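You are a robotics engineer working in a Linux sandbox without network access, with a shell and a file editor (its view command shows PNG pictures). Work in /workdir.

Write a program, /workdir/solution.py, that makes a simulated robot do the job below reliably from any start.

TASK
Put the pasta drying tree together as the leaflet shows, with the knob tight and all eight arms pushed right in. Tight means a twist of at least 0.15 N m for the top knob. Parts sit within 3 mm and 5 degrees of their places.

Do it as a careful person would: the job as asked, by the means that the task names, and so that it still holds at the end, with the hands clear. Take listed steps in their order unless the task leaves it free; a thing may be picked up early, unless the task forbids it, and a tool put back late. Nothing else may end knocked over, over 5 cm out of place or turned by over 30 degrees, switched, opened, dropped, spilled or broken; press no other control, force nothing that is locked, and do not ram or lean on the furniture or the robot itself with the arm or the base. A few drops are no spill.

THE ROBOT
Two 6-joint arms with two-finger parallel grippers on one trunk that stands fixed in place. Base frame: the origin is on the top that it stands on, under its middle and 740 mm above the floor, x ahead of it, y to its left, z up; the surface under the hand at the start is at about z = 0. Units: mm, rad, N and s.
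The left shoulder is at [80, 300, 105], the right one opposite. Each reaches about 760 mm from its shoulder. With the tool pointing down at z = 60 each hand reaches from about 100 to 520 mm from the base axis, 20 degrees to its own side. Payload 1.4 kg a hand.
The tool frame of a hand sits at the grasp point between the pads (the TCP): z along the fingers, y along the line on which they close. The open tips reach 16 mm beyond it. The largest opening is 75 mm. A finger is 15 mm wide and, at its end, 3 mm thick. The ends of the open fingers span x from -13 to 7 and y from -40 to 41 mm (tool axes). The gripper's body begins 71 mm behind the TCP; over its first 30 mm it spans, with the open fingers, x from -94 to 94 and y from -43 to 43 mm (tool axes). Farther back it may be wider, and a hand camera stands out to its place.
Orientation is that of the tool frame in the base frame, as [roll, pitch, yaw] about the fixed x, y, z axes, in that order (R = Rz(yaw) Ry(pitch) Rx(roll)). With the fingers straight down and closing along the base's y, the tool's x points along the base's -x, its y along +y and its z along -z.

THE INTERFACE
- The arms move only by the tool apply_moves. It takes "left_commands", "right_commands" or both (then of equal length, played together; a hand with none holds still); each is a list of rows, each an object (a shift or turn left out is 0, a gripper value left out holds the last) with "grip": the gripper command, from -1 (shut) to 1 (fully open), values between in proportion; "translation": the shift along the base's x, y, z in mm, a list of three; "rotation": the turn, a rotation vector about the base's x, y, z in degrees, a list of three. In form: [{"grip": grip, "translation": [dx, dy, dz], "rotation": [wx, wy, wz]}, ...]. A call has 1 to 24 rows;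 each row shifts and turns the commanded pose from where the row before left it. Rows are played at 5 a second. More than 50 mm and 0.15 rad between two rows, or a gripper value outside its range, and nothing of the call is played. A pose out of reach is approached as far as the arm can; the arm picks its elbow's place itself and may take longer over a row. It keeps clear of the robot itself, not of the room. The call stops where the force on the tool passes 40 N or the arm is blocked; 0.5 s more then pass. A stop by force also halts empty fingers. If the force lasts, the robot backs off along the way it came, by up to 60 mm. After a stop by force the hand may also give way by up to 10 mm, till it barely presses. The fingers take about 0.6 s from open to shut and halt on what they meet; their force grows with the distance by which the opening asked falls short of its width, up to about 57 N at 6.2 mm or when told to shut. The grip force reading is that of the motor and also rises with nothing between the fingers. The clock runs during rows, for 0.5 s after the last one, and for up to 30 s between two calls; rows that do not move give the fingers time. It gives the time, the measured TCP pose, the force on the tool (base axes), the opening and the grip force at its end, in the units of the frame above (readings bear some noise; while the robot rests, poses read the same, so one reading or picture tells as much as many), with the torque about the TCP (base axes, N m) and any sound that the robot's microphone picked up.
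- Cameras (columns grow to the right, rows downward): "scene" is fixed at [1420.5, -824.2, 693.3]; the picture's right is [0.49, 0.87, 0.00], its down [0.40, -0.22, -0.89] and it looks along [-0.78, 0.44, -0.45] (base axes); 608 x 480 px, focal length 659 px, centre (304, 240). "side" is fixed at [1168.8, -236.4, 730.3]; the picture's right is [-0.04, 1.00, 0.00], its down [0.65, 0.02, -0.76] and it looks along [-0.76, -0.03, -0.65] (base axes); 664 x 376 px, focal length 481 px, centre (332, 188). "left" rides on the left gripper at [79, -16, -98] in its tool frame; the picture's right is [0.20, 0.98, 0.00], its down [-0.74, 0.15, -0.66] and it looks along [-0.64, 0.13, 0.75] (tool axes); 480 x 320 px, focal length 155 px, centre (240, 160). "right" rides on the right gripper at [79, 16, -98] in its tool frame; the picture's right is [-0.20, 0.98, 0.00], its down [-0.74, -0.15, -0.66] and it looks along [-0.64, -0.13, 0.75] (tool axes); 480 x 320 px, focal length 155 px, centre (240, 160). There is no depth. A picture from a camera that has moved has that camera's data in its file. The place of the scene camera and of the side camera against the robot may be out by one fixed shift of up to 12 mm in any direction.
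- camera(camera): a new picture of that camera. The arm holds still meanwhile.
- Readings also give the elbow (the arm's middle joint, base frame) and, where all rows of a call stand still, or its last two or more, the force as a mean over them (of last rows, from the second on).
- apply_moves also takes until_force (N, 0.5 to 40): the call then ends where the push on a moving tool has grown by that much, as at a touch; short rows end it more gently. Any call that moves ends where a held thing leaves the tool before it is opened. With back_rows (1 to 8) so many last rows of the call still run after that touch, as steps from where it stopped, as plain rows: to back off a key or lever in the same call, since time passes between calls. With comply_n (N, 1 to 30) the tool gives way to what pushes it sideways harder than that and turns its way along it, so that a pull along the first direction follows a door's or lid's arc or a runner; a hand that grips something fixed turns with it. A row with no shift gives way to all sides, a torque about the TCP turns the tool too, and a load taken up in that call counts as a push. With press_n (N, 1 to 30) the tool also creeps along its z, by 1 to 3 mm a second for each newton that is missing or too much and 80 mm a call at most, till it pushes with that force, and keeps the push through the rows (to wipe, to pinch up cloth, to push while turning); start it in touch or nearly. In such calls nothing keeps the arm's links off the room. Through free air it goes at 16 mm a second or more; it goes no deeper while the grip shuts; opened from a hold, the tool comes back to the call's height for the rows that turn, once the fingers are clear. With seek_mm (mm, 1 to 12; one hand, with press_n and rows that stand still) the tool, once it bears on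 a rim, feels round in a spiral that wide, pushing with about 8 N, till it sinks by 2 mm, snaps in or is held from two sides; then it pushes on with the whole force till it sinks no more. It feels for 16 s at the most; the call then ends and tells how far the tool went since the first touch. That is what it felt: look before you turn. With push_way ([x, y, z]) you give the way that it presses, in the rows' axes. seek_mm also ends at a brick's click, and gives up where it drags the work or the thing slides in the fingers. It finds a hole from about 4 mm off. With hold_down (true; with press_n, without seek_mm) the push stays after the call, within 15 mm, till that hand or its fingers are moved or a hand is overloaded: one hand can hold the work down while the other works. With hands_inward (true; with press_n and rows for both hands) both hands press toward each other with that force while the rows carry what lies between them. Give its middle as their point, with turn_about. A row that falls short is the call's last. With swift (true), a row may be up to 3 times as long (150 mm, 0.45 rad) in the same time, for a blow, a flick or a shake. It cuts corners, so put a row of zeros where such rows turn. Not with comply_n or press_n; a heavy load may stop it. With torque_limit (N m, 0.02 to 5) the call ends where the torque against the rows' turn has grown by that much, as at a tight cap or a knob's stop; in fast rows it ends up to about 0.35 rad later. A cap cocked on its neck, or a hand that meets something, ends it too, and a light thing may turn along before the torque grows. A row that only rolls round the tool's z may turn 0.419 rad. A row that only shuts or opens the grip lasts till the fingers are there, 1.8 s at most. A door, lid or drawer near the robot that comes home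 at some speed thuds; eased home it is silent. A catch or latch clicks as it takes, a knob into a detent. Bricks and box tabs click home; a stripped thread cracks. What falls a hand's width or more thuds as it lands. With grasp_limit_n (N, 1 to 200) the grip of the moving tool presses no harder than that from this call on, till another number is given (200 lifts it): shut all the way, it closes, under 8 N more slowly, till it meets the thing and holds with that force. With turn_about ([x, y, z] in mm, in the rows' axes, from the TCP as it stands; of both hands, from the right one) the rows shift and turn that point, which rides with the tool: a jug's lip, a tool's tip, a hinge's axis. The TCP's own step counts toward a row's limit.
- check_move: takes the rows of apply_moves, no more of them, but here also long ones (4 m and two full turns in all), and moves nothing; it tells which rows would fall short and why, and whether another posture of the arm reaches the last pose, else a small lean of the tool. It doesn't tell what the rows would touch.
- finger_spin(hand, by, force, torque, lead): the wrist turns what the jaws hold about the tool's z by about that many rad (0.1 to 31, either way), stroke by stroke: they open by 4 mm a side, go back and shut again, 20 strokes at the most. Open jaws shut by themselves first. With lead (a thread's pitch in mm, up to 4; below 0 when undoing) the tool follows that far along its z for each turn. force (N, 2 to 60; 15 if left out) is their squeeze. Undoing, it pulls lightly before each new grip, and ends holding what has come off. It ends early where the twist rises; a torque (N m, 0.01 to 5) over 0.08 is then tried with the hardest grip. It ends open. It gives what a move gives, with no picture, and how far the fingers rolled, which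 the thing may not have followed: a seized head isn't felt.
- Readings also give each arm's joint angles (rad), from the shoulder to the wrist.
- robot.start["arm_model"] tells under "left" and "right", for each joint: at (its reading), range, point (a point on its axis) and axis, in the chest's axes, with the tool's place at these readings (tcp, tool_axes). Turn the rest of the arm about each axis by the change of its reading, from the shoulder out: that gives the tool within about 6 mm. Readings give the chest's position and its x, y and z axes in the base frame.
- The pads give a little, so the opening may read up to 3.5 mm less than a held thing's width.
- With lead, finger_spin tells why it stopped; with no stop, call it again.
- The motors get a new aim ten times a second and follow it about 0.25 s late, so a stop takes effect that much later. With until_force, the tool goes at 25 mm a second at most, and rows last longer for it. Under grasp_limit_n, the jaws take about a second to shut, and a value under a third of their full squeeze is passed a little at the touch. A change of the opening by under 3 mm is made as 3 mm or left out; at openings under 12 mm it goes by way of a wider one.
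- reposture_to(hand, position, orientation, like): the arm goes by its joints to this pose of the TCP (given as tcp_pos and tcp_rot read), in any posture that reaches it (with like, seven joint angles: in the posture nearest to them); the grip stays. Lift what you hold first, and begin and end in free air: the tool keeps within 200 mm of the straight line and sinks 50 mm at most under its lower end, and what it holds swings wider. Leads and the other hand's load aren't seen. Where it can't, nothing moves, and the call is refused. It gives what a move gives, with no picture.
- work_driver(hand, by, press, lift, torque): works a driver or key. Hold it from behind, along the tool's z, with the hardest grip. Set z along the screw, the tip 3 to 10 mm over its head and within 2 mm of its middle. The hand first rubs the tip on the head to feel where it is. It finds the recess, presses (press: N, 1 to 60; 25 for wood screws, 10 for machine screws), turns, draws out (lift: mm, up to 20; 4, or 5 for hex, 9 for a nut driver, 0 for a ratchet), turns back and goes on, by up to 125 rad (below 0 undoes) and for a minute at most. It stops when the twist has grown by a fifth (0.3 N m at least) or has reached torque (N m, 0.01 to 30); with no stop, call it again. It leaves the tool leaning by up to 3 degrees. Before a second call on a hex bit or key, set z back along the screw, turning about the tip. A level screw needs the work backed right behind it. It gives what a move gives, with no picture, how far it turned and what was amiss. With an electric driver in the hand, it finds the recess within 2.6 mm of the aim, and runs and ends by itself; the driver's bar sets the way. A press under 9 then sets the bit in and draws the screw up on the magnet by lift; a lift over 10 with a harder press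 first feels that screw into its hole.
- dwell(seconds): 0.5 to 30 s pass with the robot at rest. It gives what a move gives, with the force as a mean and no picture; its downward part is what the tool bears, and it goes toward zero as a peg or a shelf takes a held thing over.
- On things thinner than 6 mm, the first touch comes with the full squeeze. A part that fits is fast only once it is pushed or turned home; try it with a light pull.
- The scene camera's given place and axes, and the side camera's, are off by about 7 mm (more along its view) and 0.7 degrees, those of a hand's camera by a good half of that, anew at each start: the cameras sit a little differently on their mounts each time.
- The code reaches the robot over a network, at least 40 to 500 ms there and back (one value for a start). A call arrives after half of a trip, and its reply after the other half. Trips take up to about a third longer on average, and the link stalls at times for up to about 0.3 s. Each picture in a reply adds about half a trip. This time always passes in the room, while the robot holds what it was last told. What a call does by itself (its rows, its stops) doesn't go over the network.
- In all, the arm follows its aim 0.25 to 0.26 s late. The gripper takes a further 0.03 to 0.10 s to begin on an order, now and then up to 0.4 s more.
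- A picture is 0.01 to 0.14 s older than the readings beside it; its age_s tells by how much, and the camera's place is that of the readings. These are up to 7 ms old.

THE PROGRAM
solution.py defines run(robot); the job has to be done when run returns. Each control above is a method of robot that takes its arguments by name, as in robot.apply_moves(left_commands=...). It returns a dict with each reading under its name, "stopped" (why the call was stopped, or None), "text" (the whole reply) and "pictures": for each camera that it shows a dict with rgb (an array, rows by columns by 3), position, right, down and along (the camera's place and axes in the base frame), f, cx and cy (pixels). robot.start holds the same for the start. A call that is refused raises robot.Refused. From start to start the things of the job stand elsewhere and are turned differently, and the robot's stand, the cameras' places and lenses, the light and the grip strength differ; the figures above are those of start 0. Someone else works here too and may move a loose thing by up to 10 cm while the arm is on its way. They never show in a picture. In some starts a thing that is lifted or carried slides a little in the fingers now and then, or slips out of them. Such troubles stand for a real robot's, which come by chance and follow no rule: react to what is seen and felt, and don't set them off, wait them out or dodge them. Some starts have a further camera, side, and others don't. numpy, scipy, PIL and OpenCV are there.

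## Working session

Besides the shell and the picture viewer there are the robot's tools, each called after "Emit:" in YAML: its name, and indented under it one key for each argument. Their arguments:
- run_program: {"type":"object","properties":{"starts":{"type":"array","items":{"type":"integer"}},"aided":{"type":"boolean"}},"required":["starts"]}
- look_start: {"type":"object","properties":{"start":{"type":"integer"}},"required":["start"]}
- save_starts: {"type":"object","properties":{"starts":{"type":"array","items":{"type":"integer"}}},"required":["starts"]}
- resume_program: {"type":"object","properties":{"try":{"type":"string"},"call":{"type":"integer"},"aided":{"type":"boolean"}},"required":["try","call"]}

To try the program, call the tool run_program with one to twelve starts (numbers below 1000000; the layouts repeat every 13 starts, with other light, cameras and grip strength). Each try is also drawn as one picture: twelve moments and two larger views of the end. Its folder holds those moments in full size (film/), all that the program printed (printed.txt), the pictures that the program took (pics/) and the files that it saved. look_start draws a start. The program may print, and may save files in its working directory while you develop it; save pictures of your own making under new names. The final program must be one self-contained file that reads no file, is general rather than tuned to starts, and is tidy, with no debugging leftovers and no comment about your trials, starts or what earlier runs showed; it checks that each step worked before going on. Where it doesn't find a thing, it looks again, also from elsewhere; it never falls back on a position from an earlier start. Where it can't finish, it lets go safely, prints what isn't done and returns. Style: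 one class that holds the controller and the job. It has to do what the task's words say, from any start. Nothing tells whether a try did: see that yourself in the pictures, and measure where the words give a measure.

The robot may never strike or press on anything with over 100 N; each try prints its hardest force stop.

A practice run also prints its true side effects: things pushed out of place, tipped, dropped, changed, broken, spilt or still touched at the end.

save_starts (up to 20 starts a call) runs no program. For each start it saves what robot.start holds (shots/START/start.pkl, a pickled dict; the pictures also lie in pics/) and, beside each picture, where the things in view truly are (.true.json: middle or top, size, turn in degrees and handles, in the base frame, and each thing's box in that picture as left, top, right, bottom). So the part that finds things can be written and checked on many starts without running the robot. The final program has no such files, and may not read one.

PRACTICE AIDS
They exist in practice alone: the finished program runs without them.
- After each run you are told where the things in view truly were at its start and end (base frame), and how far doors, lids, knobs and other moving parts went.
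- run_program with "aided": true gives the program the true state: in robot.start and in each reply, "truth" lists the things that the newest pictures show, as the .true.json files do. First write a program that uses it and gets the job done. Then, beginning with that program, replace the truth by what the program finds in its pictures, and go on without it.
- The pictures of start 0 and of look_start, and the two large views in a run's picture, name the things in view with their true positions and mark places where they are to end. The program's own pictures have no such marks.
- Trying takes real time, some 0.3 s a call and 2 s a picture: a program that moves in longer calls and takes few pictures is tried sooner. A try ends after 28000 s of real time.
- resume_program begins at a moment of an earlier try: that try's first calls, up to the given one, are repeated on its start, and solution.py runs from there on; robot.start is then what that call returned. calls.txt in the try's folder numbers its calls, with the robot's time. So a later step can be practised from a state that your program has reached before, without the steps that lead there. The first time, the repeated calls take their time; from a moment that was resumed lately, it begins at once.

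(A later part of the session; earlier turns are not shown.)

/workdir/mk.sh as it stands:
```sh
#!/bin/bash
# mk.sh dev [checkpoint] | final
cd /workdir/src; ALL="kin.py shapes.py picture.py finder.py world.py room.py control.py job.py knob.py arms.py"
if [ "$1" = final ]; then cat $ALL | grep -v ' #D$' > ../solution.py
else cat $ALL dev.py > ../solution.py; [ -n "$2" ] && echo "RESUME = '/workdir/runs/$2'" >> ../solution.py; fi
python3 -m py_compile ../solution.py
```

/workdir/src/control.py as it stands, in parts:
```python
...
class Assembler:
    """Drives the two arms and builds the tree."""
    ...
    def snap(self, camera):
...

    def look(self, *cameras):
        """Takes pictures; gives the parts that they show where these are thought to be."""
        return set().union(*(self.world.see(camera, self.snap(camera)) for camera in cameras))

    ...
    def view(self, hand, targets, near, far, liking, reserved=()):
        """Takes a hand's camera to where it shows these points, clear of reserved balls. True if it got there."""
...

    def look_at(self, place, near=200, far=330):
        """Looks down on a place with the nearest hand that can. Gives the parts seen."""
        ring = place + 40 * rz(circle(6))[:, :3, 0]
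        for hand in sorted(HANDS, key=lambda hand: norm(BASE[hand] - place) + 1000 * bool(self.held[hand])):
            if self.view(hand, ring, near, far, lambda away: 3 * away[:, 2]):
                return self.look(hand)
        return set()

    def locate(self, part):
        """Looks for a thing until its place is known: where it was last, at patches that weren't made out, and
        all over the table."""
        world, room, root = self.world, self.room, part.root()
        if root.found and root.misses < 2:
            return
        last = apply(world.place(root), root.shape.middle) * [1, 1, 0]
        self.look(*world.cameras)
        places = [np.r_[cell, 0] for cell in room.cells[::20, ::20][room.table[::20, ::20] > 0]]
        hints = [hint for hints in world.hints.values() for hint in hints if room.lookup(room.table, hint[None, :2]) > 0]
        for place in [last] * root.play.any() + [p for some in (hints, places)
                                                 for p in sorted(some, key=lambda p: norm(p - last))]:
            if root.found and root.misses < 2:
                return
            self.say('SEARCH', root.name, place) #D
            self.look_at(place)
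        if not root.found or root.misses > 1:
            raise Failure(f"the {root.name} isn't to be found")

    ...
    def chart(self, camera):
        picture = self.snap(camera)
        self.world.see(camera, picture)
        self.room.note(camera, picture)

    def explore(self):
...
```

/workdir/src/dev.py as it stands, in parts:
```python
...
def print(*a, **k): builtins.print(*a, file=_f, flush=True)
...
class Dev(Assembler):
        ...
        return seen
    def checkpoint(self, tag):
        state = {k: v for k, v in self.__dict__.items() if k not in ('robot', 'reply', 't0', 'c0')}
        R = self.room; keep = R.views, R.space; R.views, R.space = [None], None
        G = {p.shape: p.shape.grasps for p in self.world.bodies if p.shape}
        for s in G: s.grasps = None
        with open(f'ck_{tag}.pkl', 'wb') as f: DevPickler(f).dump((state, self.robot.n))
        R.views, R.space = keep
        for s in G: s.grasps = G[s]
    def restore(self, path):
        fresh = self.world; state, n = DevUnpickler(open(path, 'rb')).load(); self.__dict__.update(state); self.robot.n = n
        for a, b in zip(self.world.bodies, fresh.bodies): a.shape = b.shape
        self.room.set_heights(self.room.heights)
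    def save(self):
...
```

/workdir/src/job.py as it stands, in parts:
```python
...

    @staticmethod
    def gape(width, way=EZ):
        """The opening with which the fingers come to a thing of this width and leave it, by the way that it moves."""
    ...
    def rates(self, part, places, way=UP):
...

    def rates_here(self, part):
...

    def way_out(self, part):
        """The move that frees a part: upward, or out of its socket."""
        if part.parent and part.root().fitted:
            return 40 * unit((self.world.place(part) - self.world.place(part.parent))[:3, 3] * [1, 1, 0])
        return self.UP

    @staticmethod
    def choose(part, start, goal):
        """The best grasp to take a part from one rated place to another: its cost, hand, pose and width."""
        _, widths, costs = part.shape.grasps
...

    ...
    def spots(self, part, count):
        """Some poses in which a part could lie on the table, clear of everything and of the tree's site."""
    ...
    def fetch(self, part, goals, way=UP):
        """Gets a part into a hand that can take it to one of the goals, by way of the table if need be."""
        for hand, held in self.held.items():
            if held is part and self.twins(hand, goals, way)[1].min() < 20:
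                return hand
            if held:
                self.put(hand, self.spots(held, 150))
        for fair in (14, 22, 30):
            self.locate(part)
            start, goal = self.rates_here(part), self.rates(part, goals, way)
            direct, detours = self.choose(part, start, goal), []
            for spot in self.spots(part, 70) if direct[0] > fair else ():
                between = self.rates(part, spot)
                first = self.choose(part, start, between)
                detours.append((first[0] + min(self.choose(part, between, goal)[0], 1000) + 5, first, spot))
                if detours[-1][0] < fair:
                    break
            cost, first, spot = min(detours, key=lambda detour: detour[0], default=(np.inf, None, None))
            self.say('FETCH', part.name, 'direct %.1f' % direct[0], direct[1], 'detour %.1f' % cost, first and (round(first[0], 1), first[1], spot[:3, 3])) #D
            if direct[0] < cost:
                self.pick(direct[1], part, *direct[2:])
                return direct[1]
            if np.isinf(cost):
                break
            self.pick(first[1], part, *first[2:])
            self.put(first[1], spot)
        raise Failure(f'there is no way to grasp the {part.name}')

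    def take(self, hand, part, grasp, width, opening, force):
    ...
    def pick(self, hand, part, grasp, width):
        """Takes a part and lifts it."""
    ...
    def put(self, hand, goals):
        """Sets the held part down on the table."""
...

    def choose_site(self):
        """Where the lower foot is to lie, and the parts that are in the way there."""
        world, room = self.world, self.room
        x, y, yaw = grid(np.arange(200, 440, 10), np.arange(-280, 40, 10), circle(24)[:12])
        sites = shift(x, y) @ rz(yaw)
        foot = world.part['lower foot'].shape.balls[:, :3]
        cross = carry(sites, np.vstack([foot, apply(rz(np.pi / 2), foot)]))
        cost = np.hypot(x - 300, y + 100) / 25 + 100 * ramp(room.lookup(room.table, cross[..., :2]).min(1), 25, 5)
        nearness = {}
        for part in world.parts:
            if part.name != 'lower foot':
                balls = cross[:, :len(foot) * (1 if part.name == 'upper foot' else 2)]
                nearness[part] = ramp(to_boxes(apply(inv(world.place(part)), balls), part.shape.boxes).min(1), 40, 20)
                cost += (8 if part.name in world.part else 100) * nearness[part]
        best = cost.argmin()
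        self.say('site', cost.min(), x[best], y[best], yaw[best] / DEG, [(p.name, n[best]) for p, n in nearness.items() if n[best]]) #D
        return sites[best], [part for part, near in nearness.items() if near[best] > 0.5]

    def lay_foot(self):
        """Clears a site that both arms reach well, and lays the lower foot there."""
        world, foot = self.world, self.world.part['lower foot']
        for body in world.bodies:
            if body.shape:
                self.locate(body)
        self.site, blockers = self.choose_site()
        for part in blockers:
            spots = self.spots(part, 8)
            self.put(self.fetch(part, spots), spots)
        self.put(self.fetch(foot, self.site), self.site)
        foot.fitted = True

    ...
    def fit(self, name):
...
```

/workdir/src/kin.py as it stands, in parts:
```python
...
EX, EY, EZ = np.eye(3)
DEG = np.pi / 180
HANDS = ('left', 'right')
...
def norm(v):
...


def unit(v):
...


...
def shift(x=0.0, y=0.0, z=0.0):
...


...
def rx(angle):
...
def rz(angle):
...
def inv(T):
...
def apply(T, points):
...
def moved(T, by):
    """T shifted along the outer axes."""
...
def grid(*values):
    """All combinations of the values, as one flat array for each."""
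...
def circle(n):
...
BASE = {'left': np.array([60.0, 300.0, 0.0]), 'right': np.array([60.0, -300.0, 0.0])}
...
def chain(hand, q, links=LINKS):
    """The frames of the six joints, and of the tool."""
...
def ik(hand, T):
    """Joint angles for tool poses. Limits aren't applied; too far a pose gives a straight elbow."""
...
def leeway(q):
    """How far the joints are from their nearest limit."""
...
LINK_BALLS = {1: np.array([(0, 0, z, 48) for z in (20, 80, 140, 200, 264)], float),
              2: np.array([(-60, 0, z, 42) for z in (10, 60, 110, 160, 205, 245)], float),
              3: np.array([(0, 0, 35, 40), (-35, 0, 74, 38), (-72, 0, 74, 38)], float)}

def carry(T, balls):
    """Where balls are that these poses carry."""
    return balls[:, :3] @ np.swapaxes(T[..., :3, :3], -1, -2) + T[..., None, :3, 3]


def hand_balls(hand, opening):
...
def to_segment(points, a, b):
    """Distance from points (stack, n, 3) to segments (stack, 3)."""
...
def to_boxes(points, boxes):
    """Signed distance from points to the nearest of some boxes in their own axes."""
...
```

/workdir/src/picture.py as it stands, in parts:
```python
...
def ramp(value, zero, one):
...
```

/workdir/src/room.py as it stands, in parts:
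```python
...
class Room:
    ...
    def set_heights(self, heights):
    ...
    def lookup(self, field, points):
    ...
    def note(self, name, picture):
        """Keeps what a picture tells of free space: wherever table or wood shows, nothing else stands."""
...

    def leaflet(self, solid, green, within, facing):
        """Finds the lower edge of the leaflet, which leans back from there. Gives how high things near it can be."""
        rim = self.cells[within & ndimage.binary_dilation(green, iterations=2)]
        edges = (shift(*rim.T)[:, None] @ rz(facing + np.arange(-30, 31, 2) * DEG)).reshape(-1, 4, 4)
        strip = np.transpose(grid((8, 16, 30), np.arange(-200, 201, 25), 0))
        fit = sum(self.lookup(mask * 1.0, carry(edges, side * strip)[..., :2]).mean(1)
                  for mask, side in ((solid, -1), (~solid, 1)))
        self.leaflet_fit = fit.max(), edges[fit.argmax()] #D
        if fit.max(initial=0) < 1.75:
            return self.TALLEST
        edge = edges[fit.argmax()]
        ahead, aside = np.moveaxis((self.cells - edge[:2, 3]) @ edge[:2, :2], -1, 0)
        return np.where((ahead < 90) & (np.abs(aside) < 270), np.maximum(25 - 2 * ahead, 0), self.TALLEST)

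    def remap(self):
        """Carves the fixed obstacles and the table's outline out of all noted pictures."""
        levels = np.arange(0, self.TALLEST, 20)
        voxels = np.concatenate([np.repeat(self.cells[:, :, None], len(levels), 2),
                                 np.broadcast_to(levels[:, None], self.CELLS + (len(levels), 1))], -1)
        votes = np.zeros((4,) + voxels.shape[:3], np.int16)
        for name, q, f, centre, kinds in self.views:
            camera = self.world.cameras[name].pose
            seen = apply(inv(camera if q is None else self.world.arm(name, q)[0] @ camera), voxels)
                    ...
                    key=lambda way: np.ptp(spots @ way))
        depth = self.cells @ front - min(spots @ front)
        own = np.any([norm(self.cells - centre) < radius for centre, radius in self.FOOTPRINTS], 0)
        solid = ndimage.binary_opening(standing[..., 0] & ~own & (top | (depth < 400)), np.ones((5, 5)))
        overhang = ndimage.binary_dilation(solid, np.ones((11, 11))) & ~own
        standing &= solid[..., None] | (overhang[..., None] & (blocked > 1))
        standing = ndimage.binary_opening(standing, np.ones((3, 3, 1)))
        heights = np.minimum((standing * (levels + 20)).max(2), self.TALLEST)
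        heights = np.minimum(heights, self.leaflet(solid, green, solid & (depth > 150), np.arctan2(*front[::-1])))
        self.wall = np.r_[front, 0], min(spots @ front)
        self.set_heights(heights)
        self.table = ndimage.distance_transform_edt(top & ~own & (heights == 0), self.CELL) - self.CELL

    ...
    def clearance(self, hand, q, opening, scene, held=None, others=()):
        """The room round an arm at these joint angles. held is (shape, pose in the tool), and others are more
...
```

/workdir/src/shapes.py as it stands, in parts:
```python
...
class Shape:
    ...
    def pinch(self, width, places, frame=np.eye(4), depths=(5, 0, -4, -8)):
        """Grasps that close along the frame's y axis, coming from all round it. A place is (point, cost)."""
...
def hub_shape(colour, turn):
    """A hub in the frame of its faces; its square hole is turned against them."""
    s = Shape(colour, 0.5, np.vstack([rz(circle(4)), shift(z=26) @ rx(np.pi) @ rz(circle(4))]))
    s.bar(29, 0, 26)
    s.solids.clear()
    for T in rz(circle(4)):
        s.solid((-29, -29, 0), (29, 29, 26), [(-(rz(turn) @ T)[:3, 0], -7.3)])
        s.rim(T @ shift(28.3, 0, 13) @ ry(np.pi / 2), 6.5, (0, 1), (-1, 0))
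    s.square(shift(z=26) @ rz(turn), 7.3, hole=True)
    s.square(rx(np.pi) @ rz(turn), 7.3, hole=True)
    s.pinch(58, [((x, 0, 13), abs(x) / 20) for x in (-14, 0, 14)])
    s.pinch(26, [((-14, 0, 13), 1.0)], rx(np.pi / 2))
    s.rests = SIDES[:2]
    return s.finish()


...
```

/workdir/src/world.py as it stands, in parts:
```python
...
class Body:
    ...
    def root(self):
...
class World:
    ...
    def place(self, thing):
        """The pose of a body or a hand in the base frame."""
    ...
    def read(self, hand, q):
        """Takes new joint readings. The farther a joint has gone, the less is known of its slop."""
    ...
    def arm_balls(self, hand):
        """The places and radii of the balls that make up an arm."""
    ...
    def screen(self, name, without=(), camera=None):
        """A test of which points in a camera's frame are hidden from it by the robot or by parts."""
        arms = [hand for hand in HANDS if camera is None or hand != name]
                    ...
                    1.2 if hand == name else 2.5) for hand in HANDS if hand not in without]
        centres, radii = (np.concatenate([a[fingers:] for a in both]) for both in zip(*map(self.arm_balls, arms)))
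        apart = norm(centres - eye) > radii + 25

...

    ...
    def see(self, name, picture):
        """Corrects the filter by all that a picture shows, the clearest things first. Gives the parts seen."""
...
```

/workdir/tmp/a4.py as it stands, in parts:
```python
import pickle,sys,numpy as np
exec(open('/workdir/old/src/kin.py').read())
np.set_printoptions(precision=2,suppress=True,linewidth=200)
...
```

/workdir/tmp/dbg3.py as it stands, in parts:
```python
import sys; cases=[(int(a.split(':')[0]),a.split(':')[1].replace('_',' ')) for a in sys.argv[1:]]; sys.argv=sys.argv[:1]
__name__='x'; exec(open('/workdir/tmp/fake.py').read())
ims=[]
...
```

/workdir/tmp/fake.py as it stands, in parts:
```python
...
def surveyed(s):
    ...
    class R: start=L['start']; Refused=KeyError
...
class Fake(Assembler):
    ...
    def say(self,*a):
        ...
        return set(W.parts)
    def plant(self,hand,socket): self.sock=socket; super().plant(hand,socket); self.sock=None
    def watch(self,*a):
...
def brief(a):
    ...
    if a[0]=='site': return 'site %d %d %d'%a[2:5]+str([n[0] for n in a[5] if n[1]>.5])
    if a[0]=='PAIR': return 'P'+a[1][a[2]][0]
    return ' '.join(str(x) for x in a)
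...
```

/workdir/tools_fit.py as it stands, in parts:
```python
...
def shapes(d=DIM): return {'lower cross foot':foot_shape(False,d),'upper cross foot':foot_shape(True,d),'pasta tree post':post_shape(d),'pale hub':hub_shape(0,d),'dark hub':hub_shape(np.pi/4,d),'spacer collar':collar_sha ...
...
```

View /workdir/tmp/m.png

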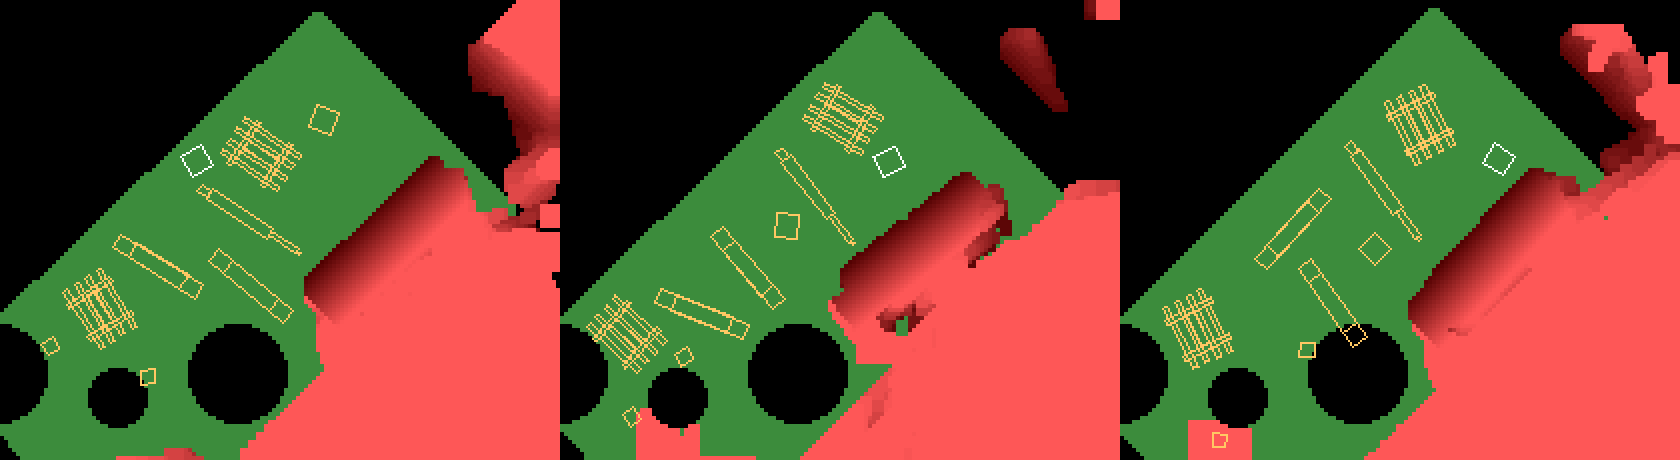

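```bash
cd /workdir && cat > tmp/dbg4.py <<'E'
import sys; cases=[(int(a.split(':')[0]),a.split(':')[1].replace('_',' ')) for a in sys.argv[1:]]; sys.argv=sys.argv[:1]
__name__='x'; exec(open('/workdir/tmp/fake.py').read())
for s,name in cases:
    d=surveyed(s); W=d.world; p=W.part[name]; R=d.room; h='right'
    G=(p.shape.symmetries[:,None]@p.shape.grasps[0]).reshape(-1,4,4); T=W.place(p)@G; T=T[T[:,2,2]<0.6]
    st=np.array([T,T@shift(z=-58),moved(T,40*EZ)]); q=ik(h,st); ok=leeway(q).min(0)>5*DEG; q=q[:,ok]; T=T[ok]
    c=np.array([R.clearance(h,x,75,[]) for x in q]); E=R.leaflet_fit[1]
    print(s,'hub in leaflet frame',apply(inv(E),W.place(p)[:3,3]),'base',apply(inv(E),BASE[h]))
    for i in np.argsort(-c.min(0))[[0,10,20,40]]:
        k=c[:,i].argmin(); fr=chain(h,q[k,i]); groups=[(fr[6],hand_balls(h,75))]+[(fr[j],b) for j,b in LINK_BALLS.items()]
        C=np.vstack([carry(F,b) for F,b in groups]); B=np.vstack([b for _,b in groups]); room=R.lookup(R.space,C)-3-B[:,3]; j=room.argmin()
        print('  ',c[:,i],(q[k,i]/DEG).round(),'ball',j,len(B),B[j],room[j].round(1),'at',apply(inv(E),C[j]),'z',(C[:,2]-B[:,3]).min().round(1))
E
./py tmp/dbg4.py 10:dark_hub 11:dark_hub; grep -v '^Not done' tmp/fake_a.txt | tail -n +5
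```

```text
10 hub in leaflet frame [150.27 -59.29  -0.11] base [-129.72  447.74    0.  ]
   [-19.09   2.47 -18.87] [-12.  44.  80.  14.  40.  36.] ball 68 78 [  0.   0. 264.  48.] -19.1 at [ -0.65 289.64 294.22] z -11.5
   [-21.76  -4.04 -23.5 ] [-14.  43.  73.  22.  39.  35.] ball 68 78 [  0.   0. 264.  48.] -23.5 at [ -5.96 289.09 296.98] z 28.5
   [-23.86  -4.63 -24.26] [-14.  43.  76.  13.  42.  31.] ball 68 78 [  0.   0. 264.  48.] -24.3 at [ -6.37 288.29 296.62] z 16.1
   [-25.86 -15.86 -24.9 ] [-15.  50.  66.  31.  32.  39.] ball 67 78 [  0.   0. 200.  48.] -25.9 at [-27.25 309.1  234.51] z -2.9
11 hub in leaflet frame [  86.86 -178.93   -0.11] base [-24.1  453.89   0.  ]
   [-5.67 -5.5  -5.71] [-33.  59.  40.  36.   0.   0.] ball 67 78 [  0.   0. 200.  48.] -5.7 at [  9.19 265.23 207.76] z 42.8
   [-6.41 -4.82 -6.7 ] [-33.  57.  47.  31.   0.   0.] ball 67 78 [  0.   0. 200.  48.] -6.7 at [  8.48 269.35 214.44] z 33.6
   [-6.81 -4.   -7.16] [-33.  55.  48.  31.   0.   0.] ball 67 78 [  0.   0. 200.  48.] -7.2 at [  8.03 271.98 218.43] z 37.1
   [-7.55 -3.23 -7.73] [-33.  51.  60.  19.   0.   0.] ball 67 78 [  0.   0. 200.  48.] -7.7 at [  6.58 280.3  229.8 ] z 32.7
== 5 cpu 67 robot 1183 site 290 -70 14[] | lower foot:r 4.2 | upper foot:r 4.3 | unwatched upper foot | post:r 4.8 | pale hub:l inf/15.8 | pale hub:l 0.0 | collar:l 5.9 | dark hub:r 6.1 | knob:l inf/9.6 | knob:r 1.9 | first turn 12 | TIGHTEN left {'left': 26, 'right': 19} | brace right 1.6053864858674312 | Pp2 | dowel:r 7.1 | Pp1 | dowel:l 6.0 | Pp3 | dowel:l 4.3 | Pp0 | dowel:r 4.5 | Pd0 | dowel:r 10.9 | Pd1 | dowel:r 11.3 | unwatched dowel | Pd3 | dowel:l 5.8 | Pd2 | dowel:r 6.8
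```

```bash
cd /workdir && python3 - <<'E'
p='src/room.py'; s=open(p).read()
a=s.index("    def leaflet(self"); b=s.index("    def remap(self):")
s=s[:a]+'''    def with_leaflet(self, heights, solid, rim, facing):
        """Heights in which the leaflet leans back from its lower edge; that is sought among some cells."""
        edges = (shift(*self.cells[rim].T)[:, None] @ rz(facing + np.arange(-30, 31, 2) * DEG)).reshape(-1, 4, 4)
        strip = np.transpose(grid((8, 16, 30), np.arange(-200, 201, 25), 0))
        behind, before = (self.lookup(solid * 1.0, carry(edges, k * strip)[..., :2]).mean(1) for k in (-1, 1))
        self.leaflet_fit = (behind - before).max(), edges[(behind - before).argmax()] #D
        if np.max(behind - before, initial=0) < 0.7:
            return heights
        edge = edges[np.argmax(behind - before)]
        ahead, aside = np.abs(np.moveaxis((self.cells - edge[:2, 3]) @ edge[:2, :2] - [12, 0], -1, 0))
        slope = np.clip(24 - 2 * (self.cells - edge[:2, 3]) @ edge[:2, 0], 0, self.TALLEST)
        heights = np.where((ahead < 160) & (aside < 185), np.maximum(heights, slope), heights)
        return np.where((ahead < 160) & (aside < 350), np.minimum(heights, slope), heights)

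'''+s[b:]
s=s.replace('''        heights = np.minimum(heights, self.leaflet(solid, green, solid & (depth > 150), np.arctan2(*front[::-1])))
''','''        rim = solid & (depth > 150) & ndimage.binary_dilation(green, iterations=2)
        heights = self.with_leaflet(heights, solid, rim, np.arctan2(front[1], front[0]))
''')
s=s.replace('''        ahead, aside = np.abs(np.moveaxis((self.cells - edge[:2, 3]) @ edge[:2, :2] - [12, 0], -1, 0))
        slope = np.clip(24 - 2 * (self.cells - edge[:2, 3]) @ edge[:2, 0], 0, self.TALLEST)
        heights = np.where((ahead < 160) & (aside < 185), np.maximum(heights, slope), heights)
        return np.where((ahead < 160) & (aside < 350), np.minimum(heights, slope), heights)
''','''        ahead, aside = np.moveaxis((self.cells - edge[:2, 3]) @ edge[:2, :2], -1, 0)
        slope, near = np.clip(24 - 2 * ahead, 0, self.TALLEST), np.abs(ahead + 35) < 115
        heights = np.where(near & (np.abs(aside) < 185), slope, heights)
        return np.where(near & (np.abs(aside) < 350), np.minimum(heights, slope), heights)
''')
open(p,'w').write(s)
p='src/job.py'; s=open(p).read()
s=s.replace('''        best = cost.argmin()
        self.say('site\'''','''        for part in (part for part in world.parts if part.name not in ('lower foot', 'upper foot', 'post', 'dowel')):
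            place = world.place(part)[:3, 3]
            nearest = min(BASE.values(), key=lambda base: norm(base - place))
            cost += 3 * ramp(to_segment(sites[:, :3, 3], nearest, place), 230 if part.name == 'rack' else 150, 50) ** 2
        best = cost.argmin()
        self.say('site\'''')
s=s.replace("cost += 3 * ramp(to_segment(sites","cost += 12 * ramp(to_segment(sites")
open(p,'w').write(s)
E
cat > tmp/dbg5.py <<'E'
import sys; sys.argv=sys.argv[:1]
__name__='x'; exec(open('/workdir/tmp/fake.py').read())
d=surveyed(6); d.out=[]; W=d.world
d.lay_foot(); d.fit('upper foot'); print(d.out)
p=W.part['post']; G=W.place(W.part['upper foot'])@d.JOINTS['post'].seat
goal=d.rates(p,G,40*EZ)
for h in HANDS:
    ok=np.isfinite(goal[h][0]); print(h,ok.sum())
    for i in np.flatnonzero(ok)[np.argsort(goal[h][0][ok])][:60:6]:
        T=p.shape.grasps[0][i]; print('  ',goal[h][0][i].round(1),T[:3,3],'tool z in post',T[:3,2],'x',T[:3,0],(ik(h,G@goal[h][1][i])/DEG).round())
t=time.time(); S=d.spots(p,150); print(time.time()-t)
c=[(d.choose(p,d.rates(p,s),goal)[0]) for s in S]; print(time.time()-t,np.sort(c)[:10])
E
./py tmp/dbg5.py; grep -v '^Not done' tmp/fake_a.txt | tail -n +6
```

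```text
[('site', np.float64(0.0027906197590680036), np.int64(300), np.int64(-100), np.float64(29.999999999999996), []), ('FETCH', 'lower foot', 'direct 4.1', 'right', 'detour inf', None), ('FETCH', 'upper foot', 'direct 4.2', 'right', 'detour inf', None), ('unwatched', 'upper foot')]
left 125
   0.0 [-3.46  0.   82.  ] tool z in post [ 0.87  0.   -0.5 ] x [-0.5   0.   -0.87] [-59.   8. 125. -13.   1.   1.]
   0.0 [ -7.73   0.   107.07] tool z in post [ 0.97  0.   -0.26] x [-0.26  0.   -0.97] [-59.   4. 137. -37.   1.   0.]
   0.0 [  0.   0. 105.] tool z in post [ 0.87  0.   -0.5 ] x [-0.5   0.   -0.87] [-59.   6. 121.  -8.   1.   1.]
   0.0 [ -3.63   0.   131.69] tool z in post [ 0.91  0.   -0.42] x [-0.42  0.   -0.91] [-59.   2. 124. -11.   1.   1.]
   0.0 [  4.7    0.   128.29] tool z in post [ 0.94  0.   -0.34] x [-0.34  0.   -0.94] [-59.   3. 127. -21.   1.   0.]
   0.0 [ -3.94   0.   130.69] tool z in post [ 0.98  0.   -0.17] x [-0.17  0.   -0.98] [-59.   2. 138. -41.   1.   0.]
   0.0 [ -6.55   0.   134.59] tool z in post [ 0.82  0.   -0.57] x [-0.57  0.   -0.82] [-59.   5. 112.   8.   1.   1.]
   0.0 [ -3.28   0.   157.29] tool z in post [ 0.82  0.   -0.57] x [-0.57  0.   -0.82] [-59.   5. 107.  13.   1.   1.]
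   0.0 [ -7.25   0.   158.38] tool z in post [ 0.91  0.   -0.42] x [-0.42  0.   -0.91] [-59.  -1. 120.  -4.   1.   1.]
   0.0 [  4.7    0.   153.29] tool z in post [ 0.94  0.   -0.34] x [-0.34  0.   -0.94] [-59.   1. 124. -15.   1.   0.]
right 0
0.04020118713378906
3.1506905555725098 [inf inf inf inf inf inf inf inf inf inf]
== 25 cpu 28 robot 320 site 350 -160 45[] | lower foot:r 4.4 | upper foot:r 4.3 | post:r 7.9 | pale hub:r 6.4 | collar:l inf/12.0 | collar:l 2.4 | dark hub:l inf/inf | FAILURE there is no way to grasp the dark hub | dark hub:l inf/inf | FAILURE there is no way to grasp the dark hub
```

```bash
cd /workdir && python3 - <<'E'
p='src/job.py'; s=open(p).read()
a=s.index("    def choose_site(self):"); b=s.index("    def lay_foot(self):")
s=s[:a]+'''    def choose_site(self):
        """Where the lower foot is to lie, and the parts that are in the way there. The tree mustn't come between
        an arm and the parts that it has to fetch, and the post should go in without being laid down again."""
        world, room, post = self.world, self.room, self.world.part['post']
        x, y, yaw = grid(np.arange(200, 440, 15), np.arange(-280, 40, 15), circle(24)[:12])
        sites, foot = shift(x, y) @ rz(yaw), world.part['lower foot'].shape.balls[:, :3]
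        cross = carry(sites, np.vstack([foot, apply(rz(np.pi / 2), foot)]))
        cost = np.hypot(x - 310, y + 100) / 20 + 100 * ramp(room.lookup(room.table, cross[..., :2]).min(1), 25, 5)
        nearness = {}
        for part in (part for part in world.parts if part.name != 'lower foot'):
            T, balls = world.place(part), cross[:, :len(foot) * (1 if part.name == 'upper foot' else 2)]
            nearness[part] = ramp(to_boxes(apply(inv(T), balls), part.shape.boxes).min(1), 40, 20)
            cost += (8 if part.name in world.part else 100) * nearness[part]
            if part.name not in ('upper foot', 'post', 'dowel'):
                reach = to_segment(sites[:, :3, 3], min(BASE.values(), key=lambda base: norm(base - T[:3, 3])), T[:3, 3])
                cost += 12 * ramp(reach, 230 if part.name == 'rack' else 150, 50) ** 2
        start, totals = self.rates_here(post), {}
        for i in np.argsort(cost)[:150]:
            goal = self.rates(post, sites[i] @ shift(z=2))
            totals[i] = cost[i] + min(self.choose(post, start, goal)[0], 12 + min(goal['right'][0].min(), 12))
        best = min(totals, key=totals.get)
        self.say('site', totals[best], x[best], y[best], yaw[best] / DEG, [(p.name, n[best]) for p, n in nearness.items() if n[best]]) #D
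        return sites[best], [part for part, near in nearness.items() if near[best] > 0.5]

'''+s[b:]
s=s.replace("self.spots(part, 70) if direct[0] > fair","self.spots(part, 150) if direct[0] > fair")
open(p,'w').write(s)
E
export OMP_NUM_THREADS=1 OPENBLAS_NUM_THREADS=1; (timeout 570 ./py tmp/fake.py 6 25 0 4 5 3 > tmp/fake_a.txt 2>&1 &) ; timeout 570 ./py tmp/fake.py 7 10 11 1 2 8 9 > tmp/fake_b.txt 2>&1; cat tmp/fake_[ab].txt | grep -v '^Not done'
```

```text
== 6 cpu 45 robot 392 site 305 -100 75[] | lower foot:r 4.1 | upper foot:r 4.3 | post:r 4.3 | pale hub:l inf/9.7 | pale hub:r 0.0 | collar:r 6.0 | dark hub:r 5.7 | knob:l inf/inf | FAILURE there is no way to grasp the knob | knob:l inf/inf | FAILURE there is no way to grasp the knob
== 25 cpu 54 robot 346 site 410 -130 59[] | lower foot:r 4.4 | upper foot:r 4.6 | post:r 5.2 | pale hub:l inf/11.2 | pale hub:l 0.0 | collar:l inf/12.7 | collar:l 2.4 | dark hub:l inf/inf | FAILURE there is no way to grasp the dark hub | dark hub:l inf/inf | FAILURE there is no way to grasp the dark hub
== 0 cpu 74 robot 1658 site 335 -40 90[] | lower foot:r 4.4 | upper foot:r 4.6 | post:r 6.7 | pale hub:l inf/13.3 | pale hub:r 0.2 | collar:l 6.0 | dark hub:r 15.0/14.9 | dark hub:r 0.0 | knob:l inf/7.8 | knob:r 1.7 | first turn 12 | TIGHTEN left {'left': 25, 'right': 24} | brace right 1.6961504936253482 | Pp1 | dowel:l 6.6 | Pp2 | dowel:r 12.8 | Pp0 | dowel:l 5.1 | Pp3 | dowel:r 7.2 | Pd1 | dowel:r 9.2 | Pd0 | dowel:l 5.7 | Pd3 | dowel:r 7.6 | Pd2 | dowel:l 4.9
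== 4 cpu 53 robot 1155 site 290 -115 0[] | lower foot:r 4.0 | upper foot:r 4.3 | unwatched upper foot | post:r 4.4 | pale hub:l inf/10.8 | pale hub:r 1.3 | collar:r 6.1 | dark hub:r 6.1 | knob:r 2.9 | first turn 11 | TIGHTEN left {'left': 25, 'right': 20} | brace right 2.304461485526418 | Pp3 | dowel:l 7.3 | Pp1 | dowel:l 4.5 | Pp2 | dowel:r 7.5 | Pp0 | dowel:r 7.1 | Pd3 | dowel:l 5.7 | Pd1 | dowel:l 5.3 | unwatched dowel | Pd2 | dowel:r 6.0 | Pd0 | dowel:r 4.8
== 5 cpu 110 robot 1199 site 335 -55 165[] | lower foot:r 4.5 | upper foot:r 4.5 | unwatched upper foot | post:r 4.2 | pale hub:l inf/15.8 | pale hub:r 0.1 | collar:r 6.1 | dark hub:r 5.5 | knob:l inf/8.5 | knob:r 1.5 | first turn 13 | TIGHTEN left {'left': 26, 'right': 22} | brace right 7.497585250161552 | Pp1 | dowel:r 7.6 | FAILURE there is no free way for the right arm | Pp1 | dowel:l 7.0 | Pp0 | dowel:l 7.2 | Pp2 | dowel:l 5.3 | Pp3 | dowel:r 4.8 | Pd0 | dowel:r 10.5 | Pd1 | dowel:r 12.4 | Pd2 | dowel:r 7.3 | Pd3 | dowel:l 4.8
== 7 cpu 46 robot 314 site 395 -115 59[] | lower foot:r 5.3 | upper foot:r 5.3 | post:r 3.9 | pale hub:l inf/13.4 | pale hub:r 0.4 | collar:r 5.9 | dark hub:l inf/inf | FAILURE there is no way to grasp the dark hub | dark hub:l inf/inf | FAILURE there is no way to grasp the dark hub
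== 10 cpu 42 robot 401 site 305 -100 75[] | lower foot:r 4.0 | upper foot:r 4.3 | post:r 4.2 | pale hub:l inf/11.4 | pale hub:r 1.7 | collar:r 6.1 | dark hub:r 6.8 | knob:l inf/inf | FAILURE there is no way to grasp the knob | knob:l inf/inf | FAILURE there is no way to grasp the knob
== 11 cpu 38 robot 378 site 320 -85 165[] | lower foot:r 4.7 | upper foot:r 4.3 | unwatched upper foot | post:r 3.9 | pale hub:l inf/10.1 | pale hub:r 0.0 | collar:l 6.5 | dark hub:r 5.7 | knob:l inf/inf | FAILURE there is no way to grasp the knob | knob:l inf/inf | FAILURE there is no way to grasp the knob
== 1 cpu 59 robot 1572 site 410 -100 59[] | lower foot:r 4.5 | upper foot:r 4.9 | post:r 4.1 | pale hub:l inf/10.8 | pale hub:r 0.0 | collar:r 5.9 | dark hub:r 6.9 | knob:l inf/13.3 | knob:l 2.3 | first turn 13 | TIGHTEN left {'left': 25, 'right': 25} | brace right 17.74053632760755 | Pp2 | dowel:r 10.4 | Pp1 | dowel:l 6.4 | Pp0 | dowel:r 5.3 | Pp3 | dowel:l 3.1 | Pd3 | dowel:r 8.3 | Pd2 | dowel:l 6.3 | Pd1 | dowel:r 6.0 | Pd0 | dowel:l 5.2
== 2 cpu 67 robot 1136 site 395 -85 150[] | lower foot:r 4.5 | upper foot:r 4.6 | unwatched upper foot | post:r 4.5 | pale hub:r 10.8 | collar:l inf/13.2 | collar:r 3.3 | dark hub:r 6.8 | knob:r 2.2 | first turn 13 | TIGHTEN left {'left': 25, 'right': 25} | brace right 18.859313918689793 | Pp3 | dowel:r 12.1 | Pp2 | dowel:l 4.5 | Pp0 | dowel:l 4.9 | Pp1 | dowel:r 5.2 | Pd0 | dowel:r 8.6 | Pd3 | dowel:l 6.9 | Pd2 | dowel:r 5.5 | Pd1 | dowel:l 3.2
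== 8 cpu 54 robot 1178 site 320 -160 45[] | lower foot:r 4.0 | upper foot:r 4.3 | post:r 5.1 | pale hub:l inf/12.3 | pale hub:r 0.5 | collar:r 14.0 | dark hub:l inf/12.0 | dark hub:r 1.1 | LIMIT right [ 82. -39. 163. -88.  77. -48.] | knob:r 2.7 | LIMIT right [ 82. -39. 162. -87.  75. -48.] | first turn 11 | TIGHTEN left {'left': 25, 'right': 22} | brace right 26.83660775376446 | Pp3 | dowel:l 5.9 | unwatched dowel | Pp2 | dowel:r 5.6 | Pp1 | dowel:l 5.7 | Pp0 | dowel:r 6.8 | Pd0 | dowel:r 9.2 | Pd3 | dowel:r 8.5 | Pd2 | dowel:l 5.5 | Pd1 | dowel:r 6.1
== 9 cpu 79 robot 1178 site 290 -130 14[] | lower foot:r 4.0 | upper foot:r 4.1 | post:r 4.8 | pale hub:r 7.6 | collar:r 6.3 | dark hub:l inf/10.8 | dark hub:r 0.0 | knob:r 3.3 | first turn 10 | TIGHTEN left {'left': 25, 'right': 21} | brace right 7.235667508562634 | Pp0 | dowel:r 6.6 | Pp1 | dowel:l 5.7 | Pp3 | dowel:l 6.6 | Pp2 | dowel:r 6.2 | Pd1 | dowel:l 6.0 | Pd3 | dowel:r 8.2 | unwatched dowel | Pd2 | dowel:r 7.3 | Pd0 | dowel:r 4.8
```

```bash
cd /workdir && ./py tmp/dbg3.py 7:dark_hub 25:dark_hub 10:knob;  ./py tmp/dbg4.py 7:dark_hub 25:dark_hub
```

```text
7 dark hub [ 701.75 -511.58   -0.16] {'left': (np.float64(inf), np.int64(0)), 'right': (np.float64(inf), np.int64(0))}
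  left 7200 reach 0 dist 1035.0
  right 7200 reach 913 dist 676.0
    own 913 map 0 0.8 all -1.3 [('dowel', np.float64(-1.3))]
25 dark hub [ 749.85 -505.94   -0.23] {'left': (np.float64(inf), np.int64(0)), 'right': (np.float64(inf), np.int64(0))}
  left 7200 reach 0 dist 1061.0
  right 7200 reach 725 dist 720.0
    own 725 map 0 -23.6 all -23.6 []
10 knob [-42.76 120.9   -0.13] {'left': (np.float64(inf), np.int64(0)), 'right': (np.float64(inf), np.int64(0))}
  left 4896 reach 968 dist 206.0
    own 385 map 0 -15.2 all -15.2 []
  right 4896 reach 993 dist 433.0
    own 305 map 0 -15.7 all -15.7 []
7 hub in leaflet frame [269.88 -69.05  -0.16] base [-43.26 529.74   0.  ]
   [ 0.81 38.04 40.81] [-18.  66.  39.  25.   2.   2.] ball 67 78 [  0.   0. 200.  48.] 78.9 at [ 52.05 350.58 185.83] z 0.8
   [-11.57  21.63  28.43] [-18.  66.  44.  16.   2.   1.] ball 67 78 [  0.   0. 200.  48.] 79.6 at [ 51.59 351.37 187.87] z -11.6
   [-13.9   19.31  26.1 ] [-18.  57.  60.   8.   2.   1.] ball 67 78 [  0.   0. 200.  48.] 90.4 at [ 45.3  364.   213.65] z -13.9
   [-25.96   2.98  14.04] [-18.  58.  62.  -0.   2.   1.] ball 67 78 [  0.   0. 200.  48.] 89.8 at [ 46.16 362.29 210.62] z -26.0
25 hub in leaflet frame [ 213.37 -212.05   -0.23] base [-79.1  445.81   0.  ]
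   [-23.64   5.42  16.36] [-19.  68.  42.  10.  -9.  -5.] ball 67 78 [  0.   0. 200.  48.] 18.1 at [ -2.38 255.37 180.23] z -23.6
   [-37.59 -13.01   2.41] [-19.  65.  52.  -2.  -9.  -4.] ball 67 78 [  0.   0. 200.  48.] 19.2 at [ -4.06 258.41 188.23] z -37.6
   [-41.42 -16.84  -1.42] [-18.  76.  32.   8.  -9.  -4.] ball 67 78 [  0.   0. 200.  48.] 14.3 at [  1.66 247.97 154.86] z -41.4
   [-48.64 -48.56  -8.64] [-12.  74.  70. -54.   7. -90.] ball 66 78 [  0.   0. 140.  48.] 38.6 at [ -4.14 310.55 143.38] z -48.6
```

View /workdir/tmp/m.png

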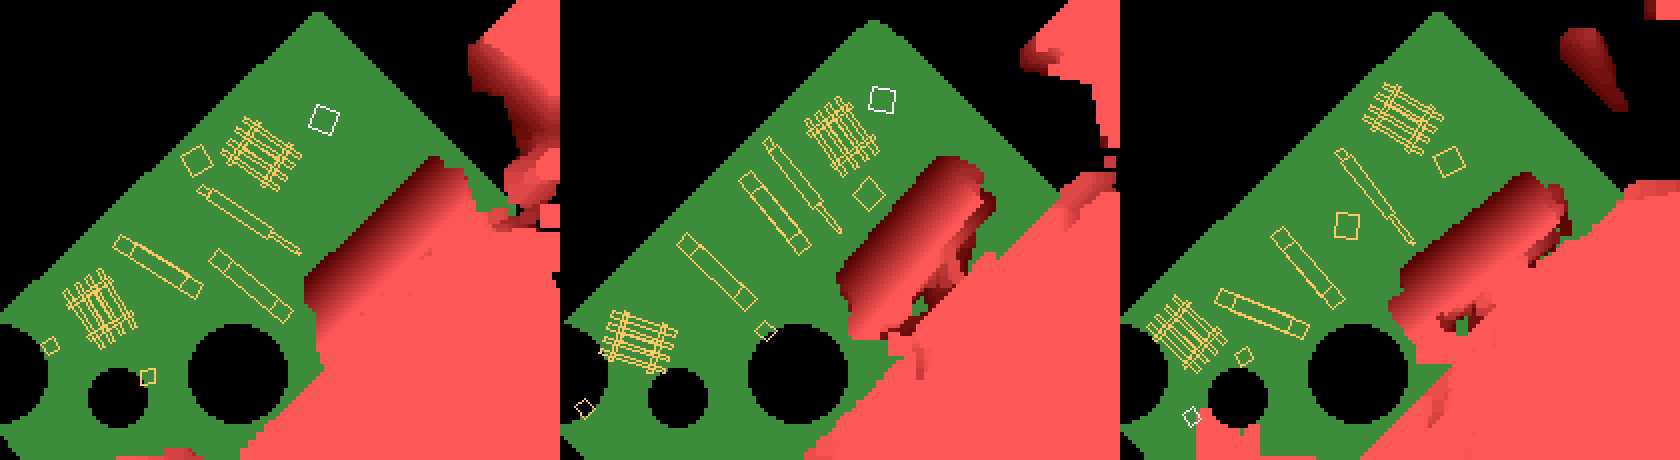

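```bash
cd /workdir && python3 - <<'E'
p='src/shapes.py'; s=open(p).read()
s=s.replace('''    s.pinch(26, [((-14, 0, 13), 1.0)], rx(np.pi / 2))
''','''    s.pinch(58, [((x, 0, 18), 4) for x in (-21, 21)], depths=(-12,))
    s.pinch(26, [((-14, 0, 13), 1.0)], rx(np.pi / 2))
''')
open(p,'w').write(s)

p='src/control.py'; s=open(p).read()
a=s.index("    def look_at(self"); b=s.index("    def locate(self")
s=s[:a]+'''    def look_at(self, place, near=200, far=330, side=0 * EZ):
        """Looks down on a place, best from one side, with the nearest hand that can. Gives the parts seen."""
        ring = place + 40 * rz(circle(6))[:, :3, 0]
        for hand in sorted(HANDS, key=lambda hand: norm(BASE[hand] - place) + 1000 * bool(self.held[hand])):
            if self.view(hand, ring, near, far, lambda away: 3 * away @ (EZ + side)):
                return self.chart(hand)
        return set()

    def scout(self, place):
        """Looks at a place from all round, and maps the room anew."""
        for side in rz(circle(4))[:, :3, 0]:
            self.look_at(place, 250, 450, 0.6 * side)
        self.room.remap()

'''+s[b:]
s=s.replace('''        picture = self.snap(camera)
        self.world.see(camera, picture)
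        self.room.note(camera, picture)
''','''        picture = self.snap(camera)
        self.room.note(camera, picture)
        return self.world.see(camera, picture)
''')
open(p,'w').write(s)

p='src/job.py'; s=open(p).read()
s=s.replace('''            if np.isinf(cost):
                break
            self.pick(first[1], part, *first[2:])
            self.put(first[1], spot)
''','''            if np.isinf(cost):
                self.scout(apply(self.world.place(part), part.shape.middle))
            else:
                self.pick(first[1], part, *first[2:])
                self.put(first[1], spot)
''')
open(p,'w').write(s)

p='src/kin.py'; s=open(p).read()
s=s.replace('''

def carry(T, balls):''','''
STAND_BALLS = np.array([(0, 0, 25, 45), (0, 0, 68, 45)] + [(25 - 0.34 * z, 0, z, 28) for z in range(100, 700, 25)]
                       + [(60, y, z, 55) for y in (-300, 300) for z in (20, 70)], float)


def carry(T, balls):''')
open(p,'w').write(s)

p='src/world.py'; s=open(p).read()
s=s.replace('''        centres, radii = (np.concatenate([a[fingers:] for a in both]) for both in zip(*map(self.arm_balls, arms)))
''','''        balls = np.vstack([STAND_BALLS] + [np.column_stack(self.arm_balls(hand))[fingers:] for hand in arms])
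        centres, radii = balls[:, :3], balls[:, 3]
''')
open(p,'w').write(s)

p='src/dev.py'; s=open(p).read()
a=s.index("    def look(self, *cameras):"); b=s.index("    def checkpoint")
s=s[:a]+'''    def noted(self, c, s):
        W = self.world; shot = self.robot.shots[-1]
        shot['camera'] = W.place(W.cameras[c]); shot['parts'] = [(p.name, W.place(p), p in s, W.fits.get(p)) for p in W.parts]
        for e in W.events: self.say('   event', c, *e)
        return s
    def look(self, *cameras):
        return set().union(*[self.noted(c, Assembler.look(self, c)) for c in cameras])
    def chart(self, c):
        return self.noted(c, super().chart(c))
'''+s[b:]
s=s.replace("keep = R.views, R.space; R.views, R.space = [None], None","keep = R.views, R.space; R.dev = None; R.views, R.space = [(*v[:4], cv2.imencode('.png', v[4])[1]) for v in R.views], None")
s=s.replace("        self.room.set_heights(self.room.heights)","        self.room.set_heights(self.room.heights); self.room.views = [(*v[:4], cv2.imdecode(v[4], 0)) for v in self.room.views]")
open(p,'w').write(s)

p='tmp/fake.py'; s=open(p).read()
s=s.replace("    def plant(self,hand","""    def chart(self,c): self.out.append(('chart',c)); return self.look(c)
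    def scout(self,place):
        super().scout(place); R=self.room
        if place[0]<50: R.set_heights(R.heights*(norm(R.cells-place[:2])>140))
    def plant(self,hand""")
s=s.replace("if a[0]=='PAIR': return","if a[0]=='chart': return 'c'+a[1][0]\n    if a[0]=='PAIR': return")
open(p,'w').write(s)
E
grep -n "note(" src/*.py | head; ./py tmp/dbg3.py 7:dark_hub 25:dark_hub 10:knob 11:knob;
```

```text
src/control.py:290:        self.room.note(camera, picture)
src/control.py:300:                self.room.note(camera, picture)
src/room.py:36:    def note(self, name, picture):
src/x1.py:8:            if c not in HANDS: d.room.note(c, p)
src/x4.py:7:            if c not in HANDS: d.room.note(c, p)
7 dark hub [ 701.32 -511.2    -0.11] {'left': (np.float64(inf), np.int64(0)), 'right': (np.float64(3.8), np.int64(2))}
  left 8016 reach 0 dist 1034.0
  right 8016 reach 953 dist 675.0
    own 953 map 2 10.6 all 6.9 [('dowel', np.float64(9.3)), ('dowel', np.float64(6.9))]
25 dark hub [ 750.24 -508.19   -0.21] {'left': (np.float64(inf), np.int64(0)), 'right': (np.float64(inf), np.int64(0))}
  left 8016 reach 0 dist 1063.0
  right 8016 reach 752 dist 721.0
    own 752 map 0 -16.6 all -16.6 []
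10 knob [-42.55 120.72  -0.12] {'left': (np.float64(2.4), np.int64(2)), 'right': (np.float64(0.6), np.int64(3))}
  left 4896 reach 969 dist 207.0
    own 389 map 19 12.1 all 3.9 [('rack', np.float64(9.4)), ('dowel', np.float64(3.9)), ('dowel', np.float64(10.6))]
  right 4896 reach 992 dist 433.0
    own 301 map 20 12.1 all 8.0 [('rack', np.float64(9.9)), ('dowel', np.float64(8.0)), ('dowel', np.float64(8.7))]
11 knob [-100.93   51.75   -0.01] {'left': (np.float64(0.1), np.int64(12)), 'right': (np.float64(inf), np.int64(0))}
  left 4896 reach 982 dist 296.0
    own 130 map 28 11.9 all 11.9 []
  right 4896 reach 1057 dist 387.0
    own 102 map 0 -1.6 all -1.6 []
```

```bash
cd /workdir && python3 - <<'E'
p='src/job.py'; s=open(p).read()
a=s.index("    def way_out(self"); b=s.index("    @staticmethod\n    def choose(")
s=s[:a]+'''    def way_out(self, part):
        """The move that frees a part: out of its socket, or upward and, from the end of an arm's reach, nearer."""
        place = self.world.place(part)[:3, 3]
        if part.parent and part.root().fitted:
            return 40 * unit((place - self.world.place(part.parent)[:3, 3]) * [1, 1, 0])
        inward = min((base - place for base in BASE.values()), key=norm)
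        return self.UP + 20 * unit(inward) * (norm(inward) > 660 and not part.parent)

'''+s[b:]
open(p,'w').write(s)
E
./mk.sh dev
```

```text
(no output)
```

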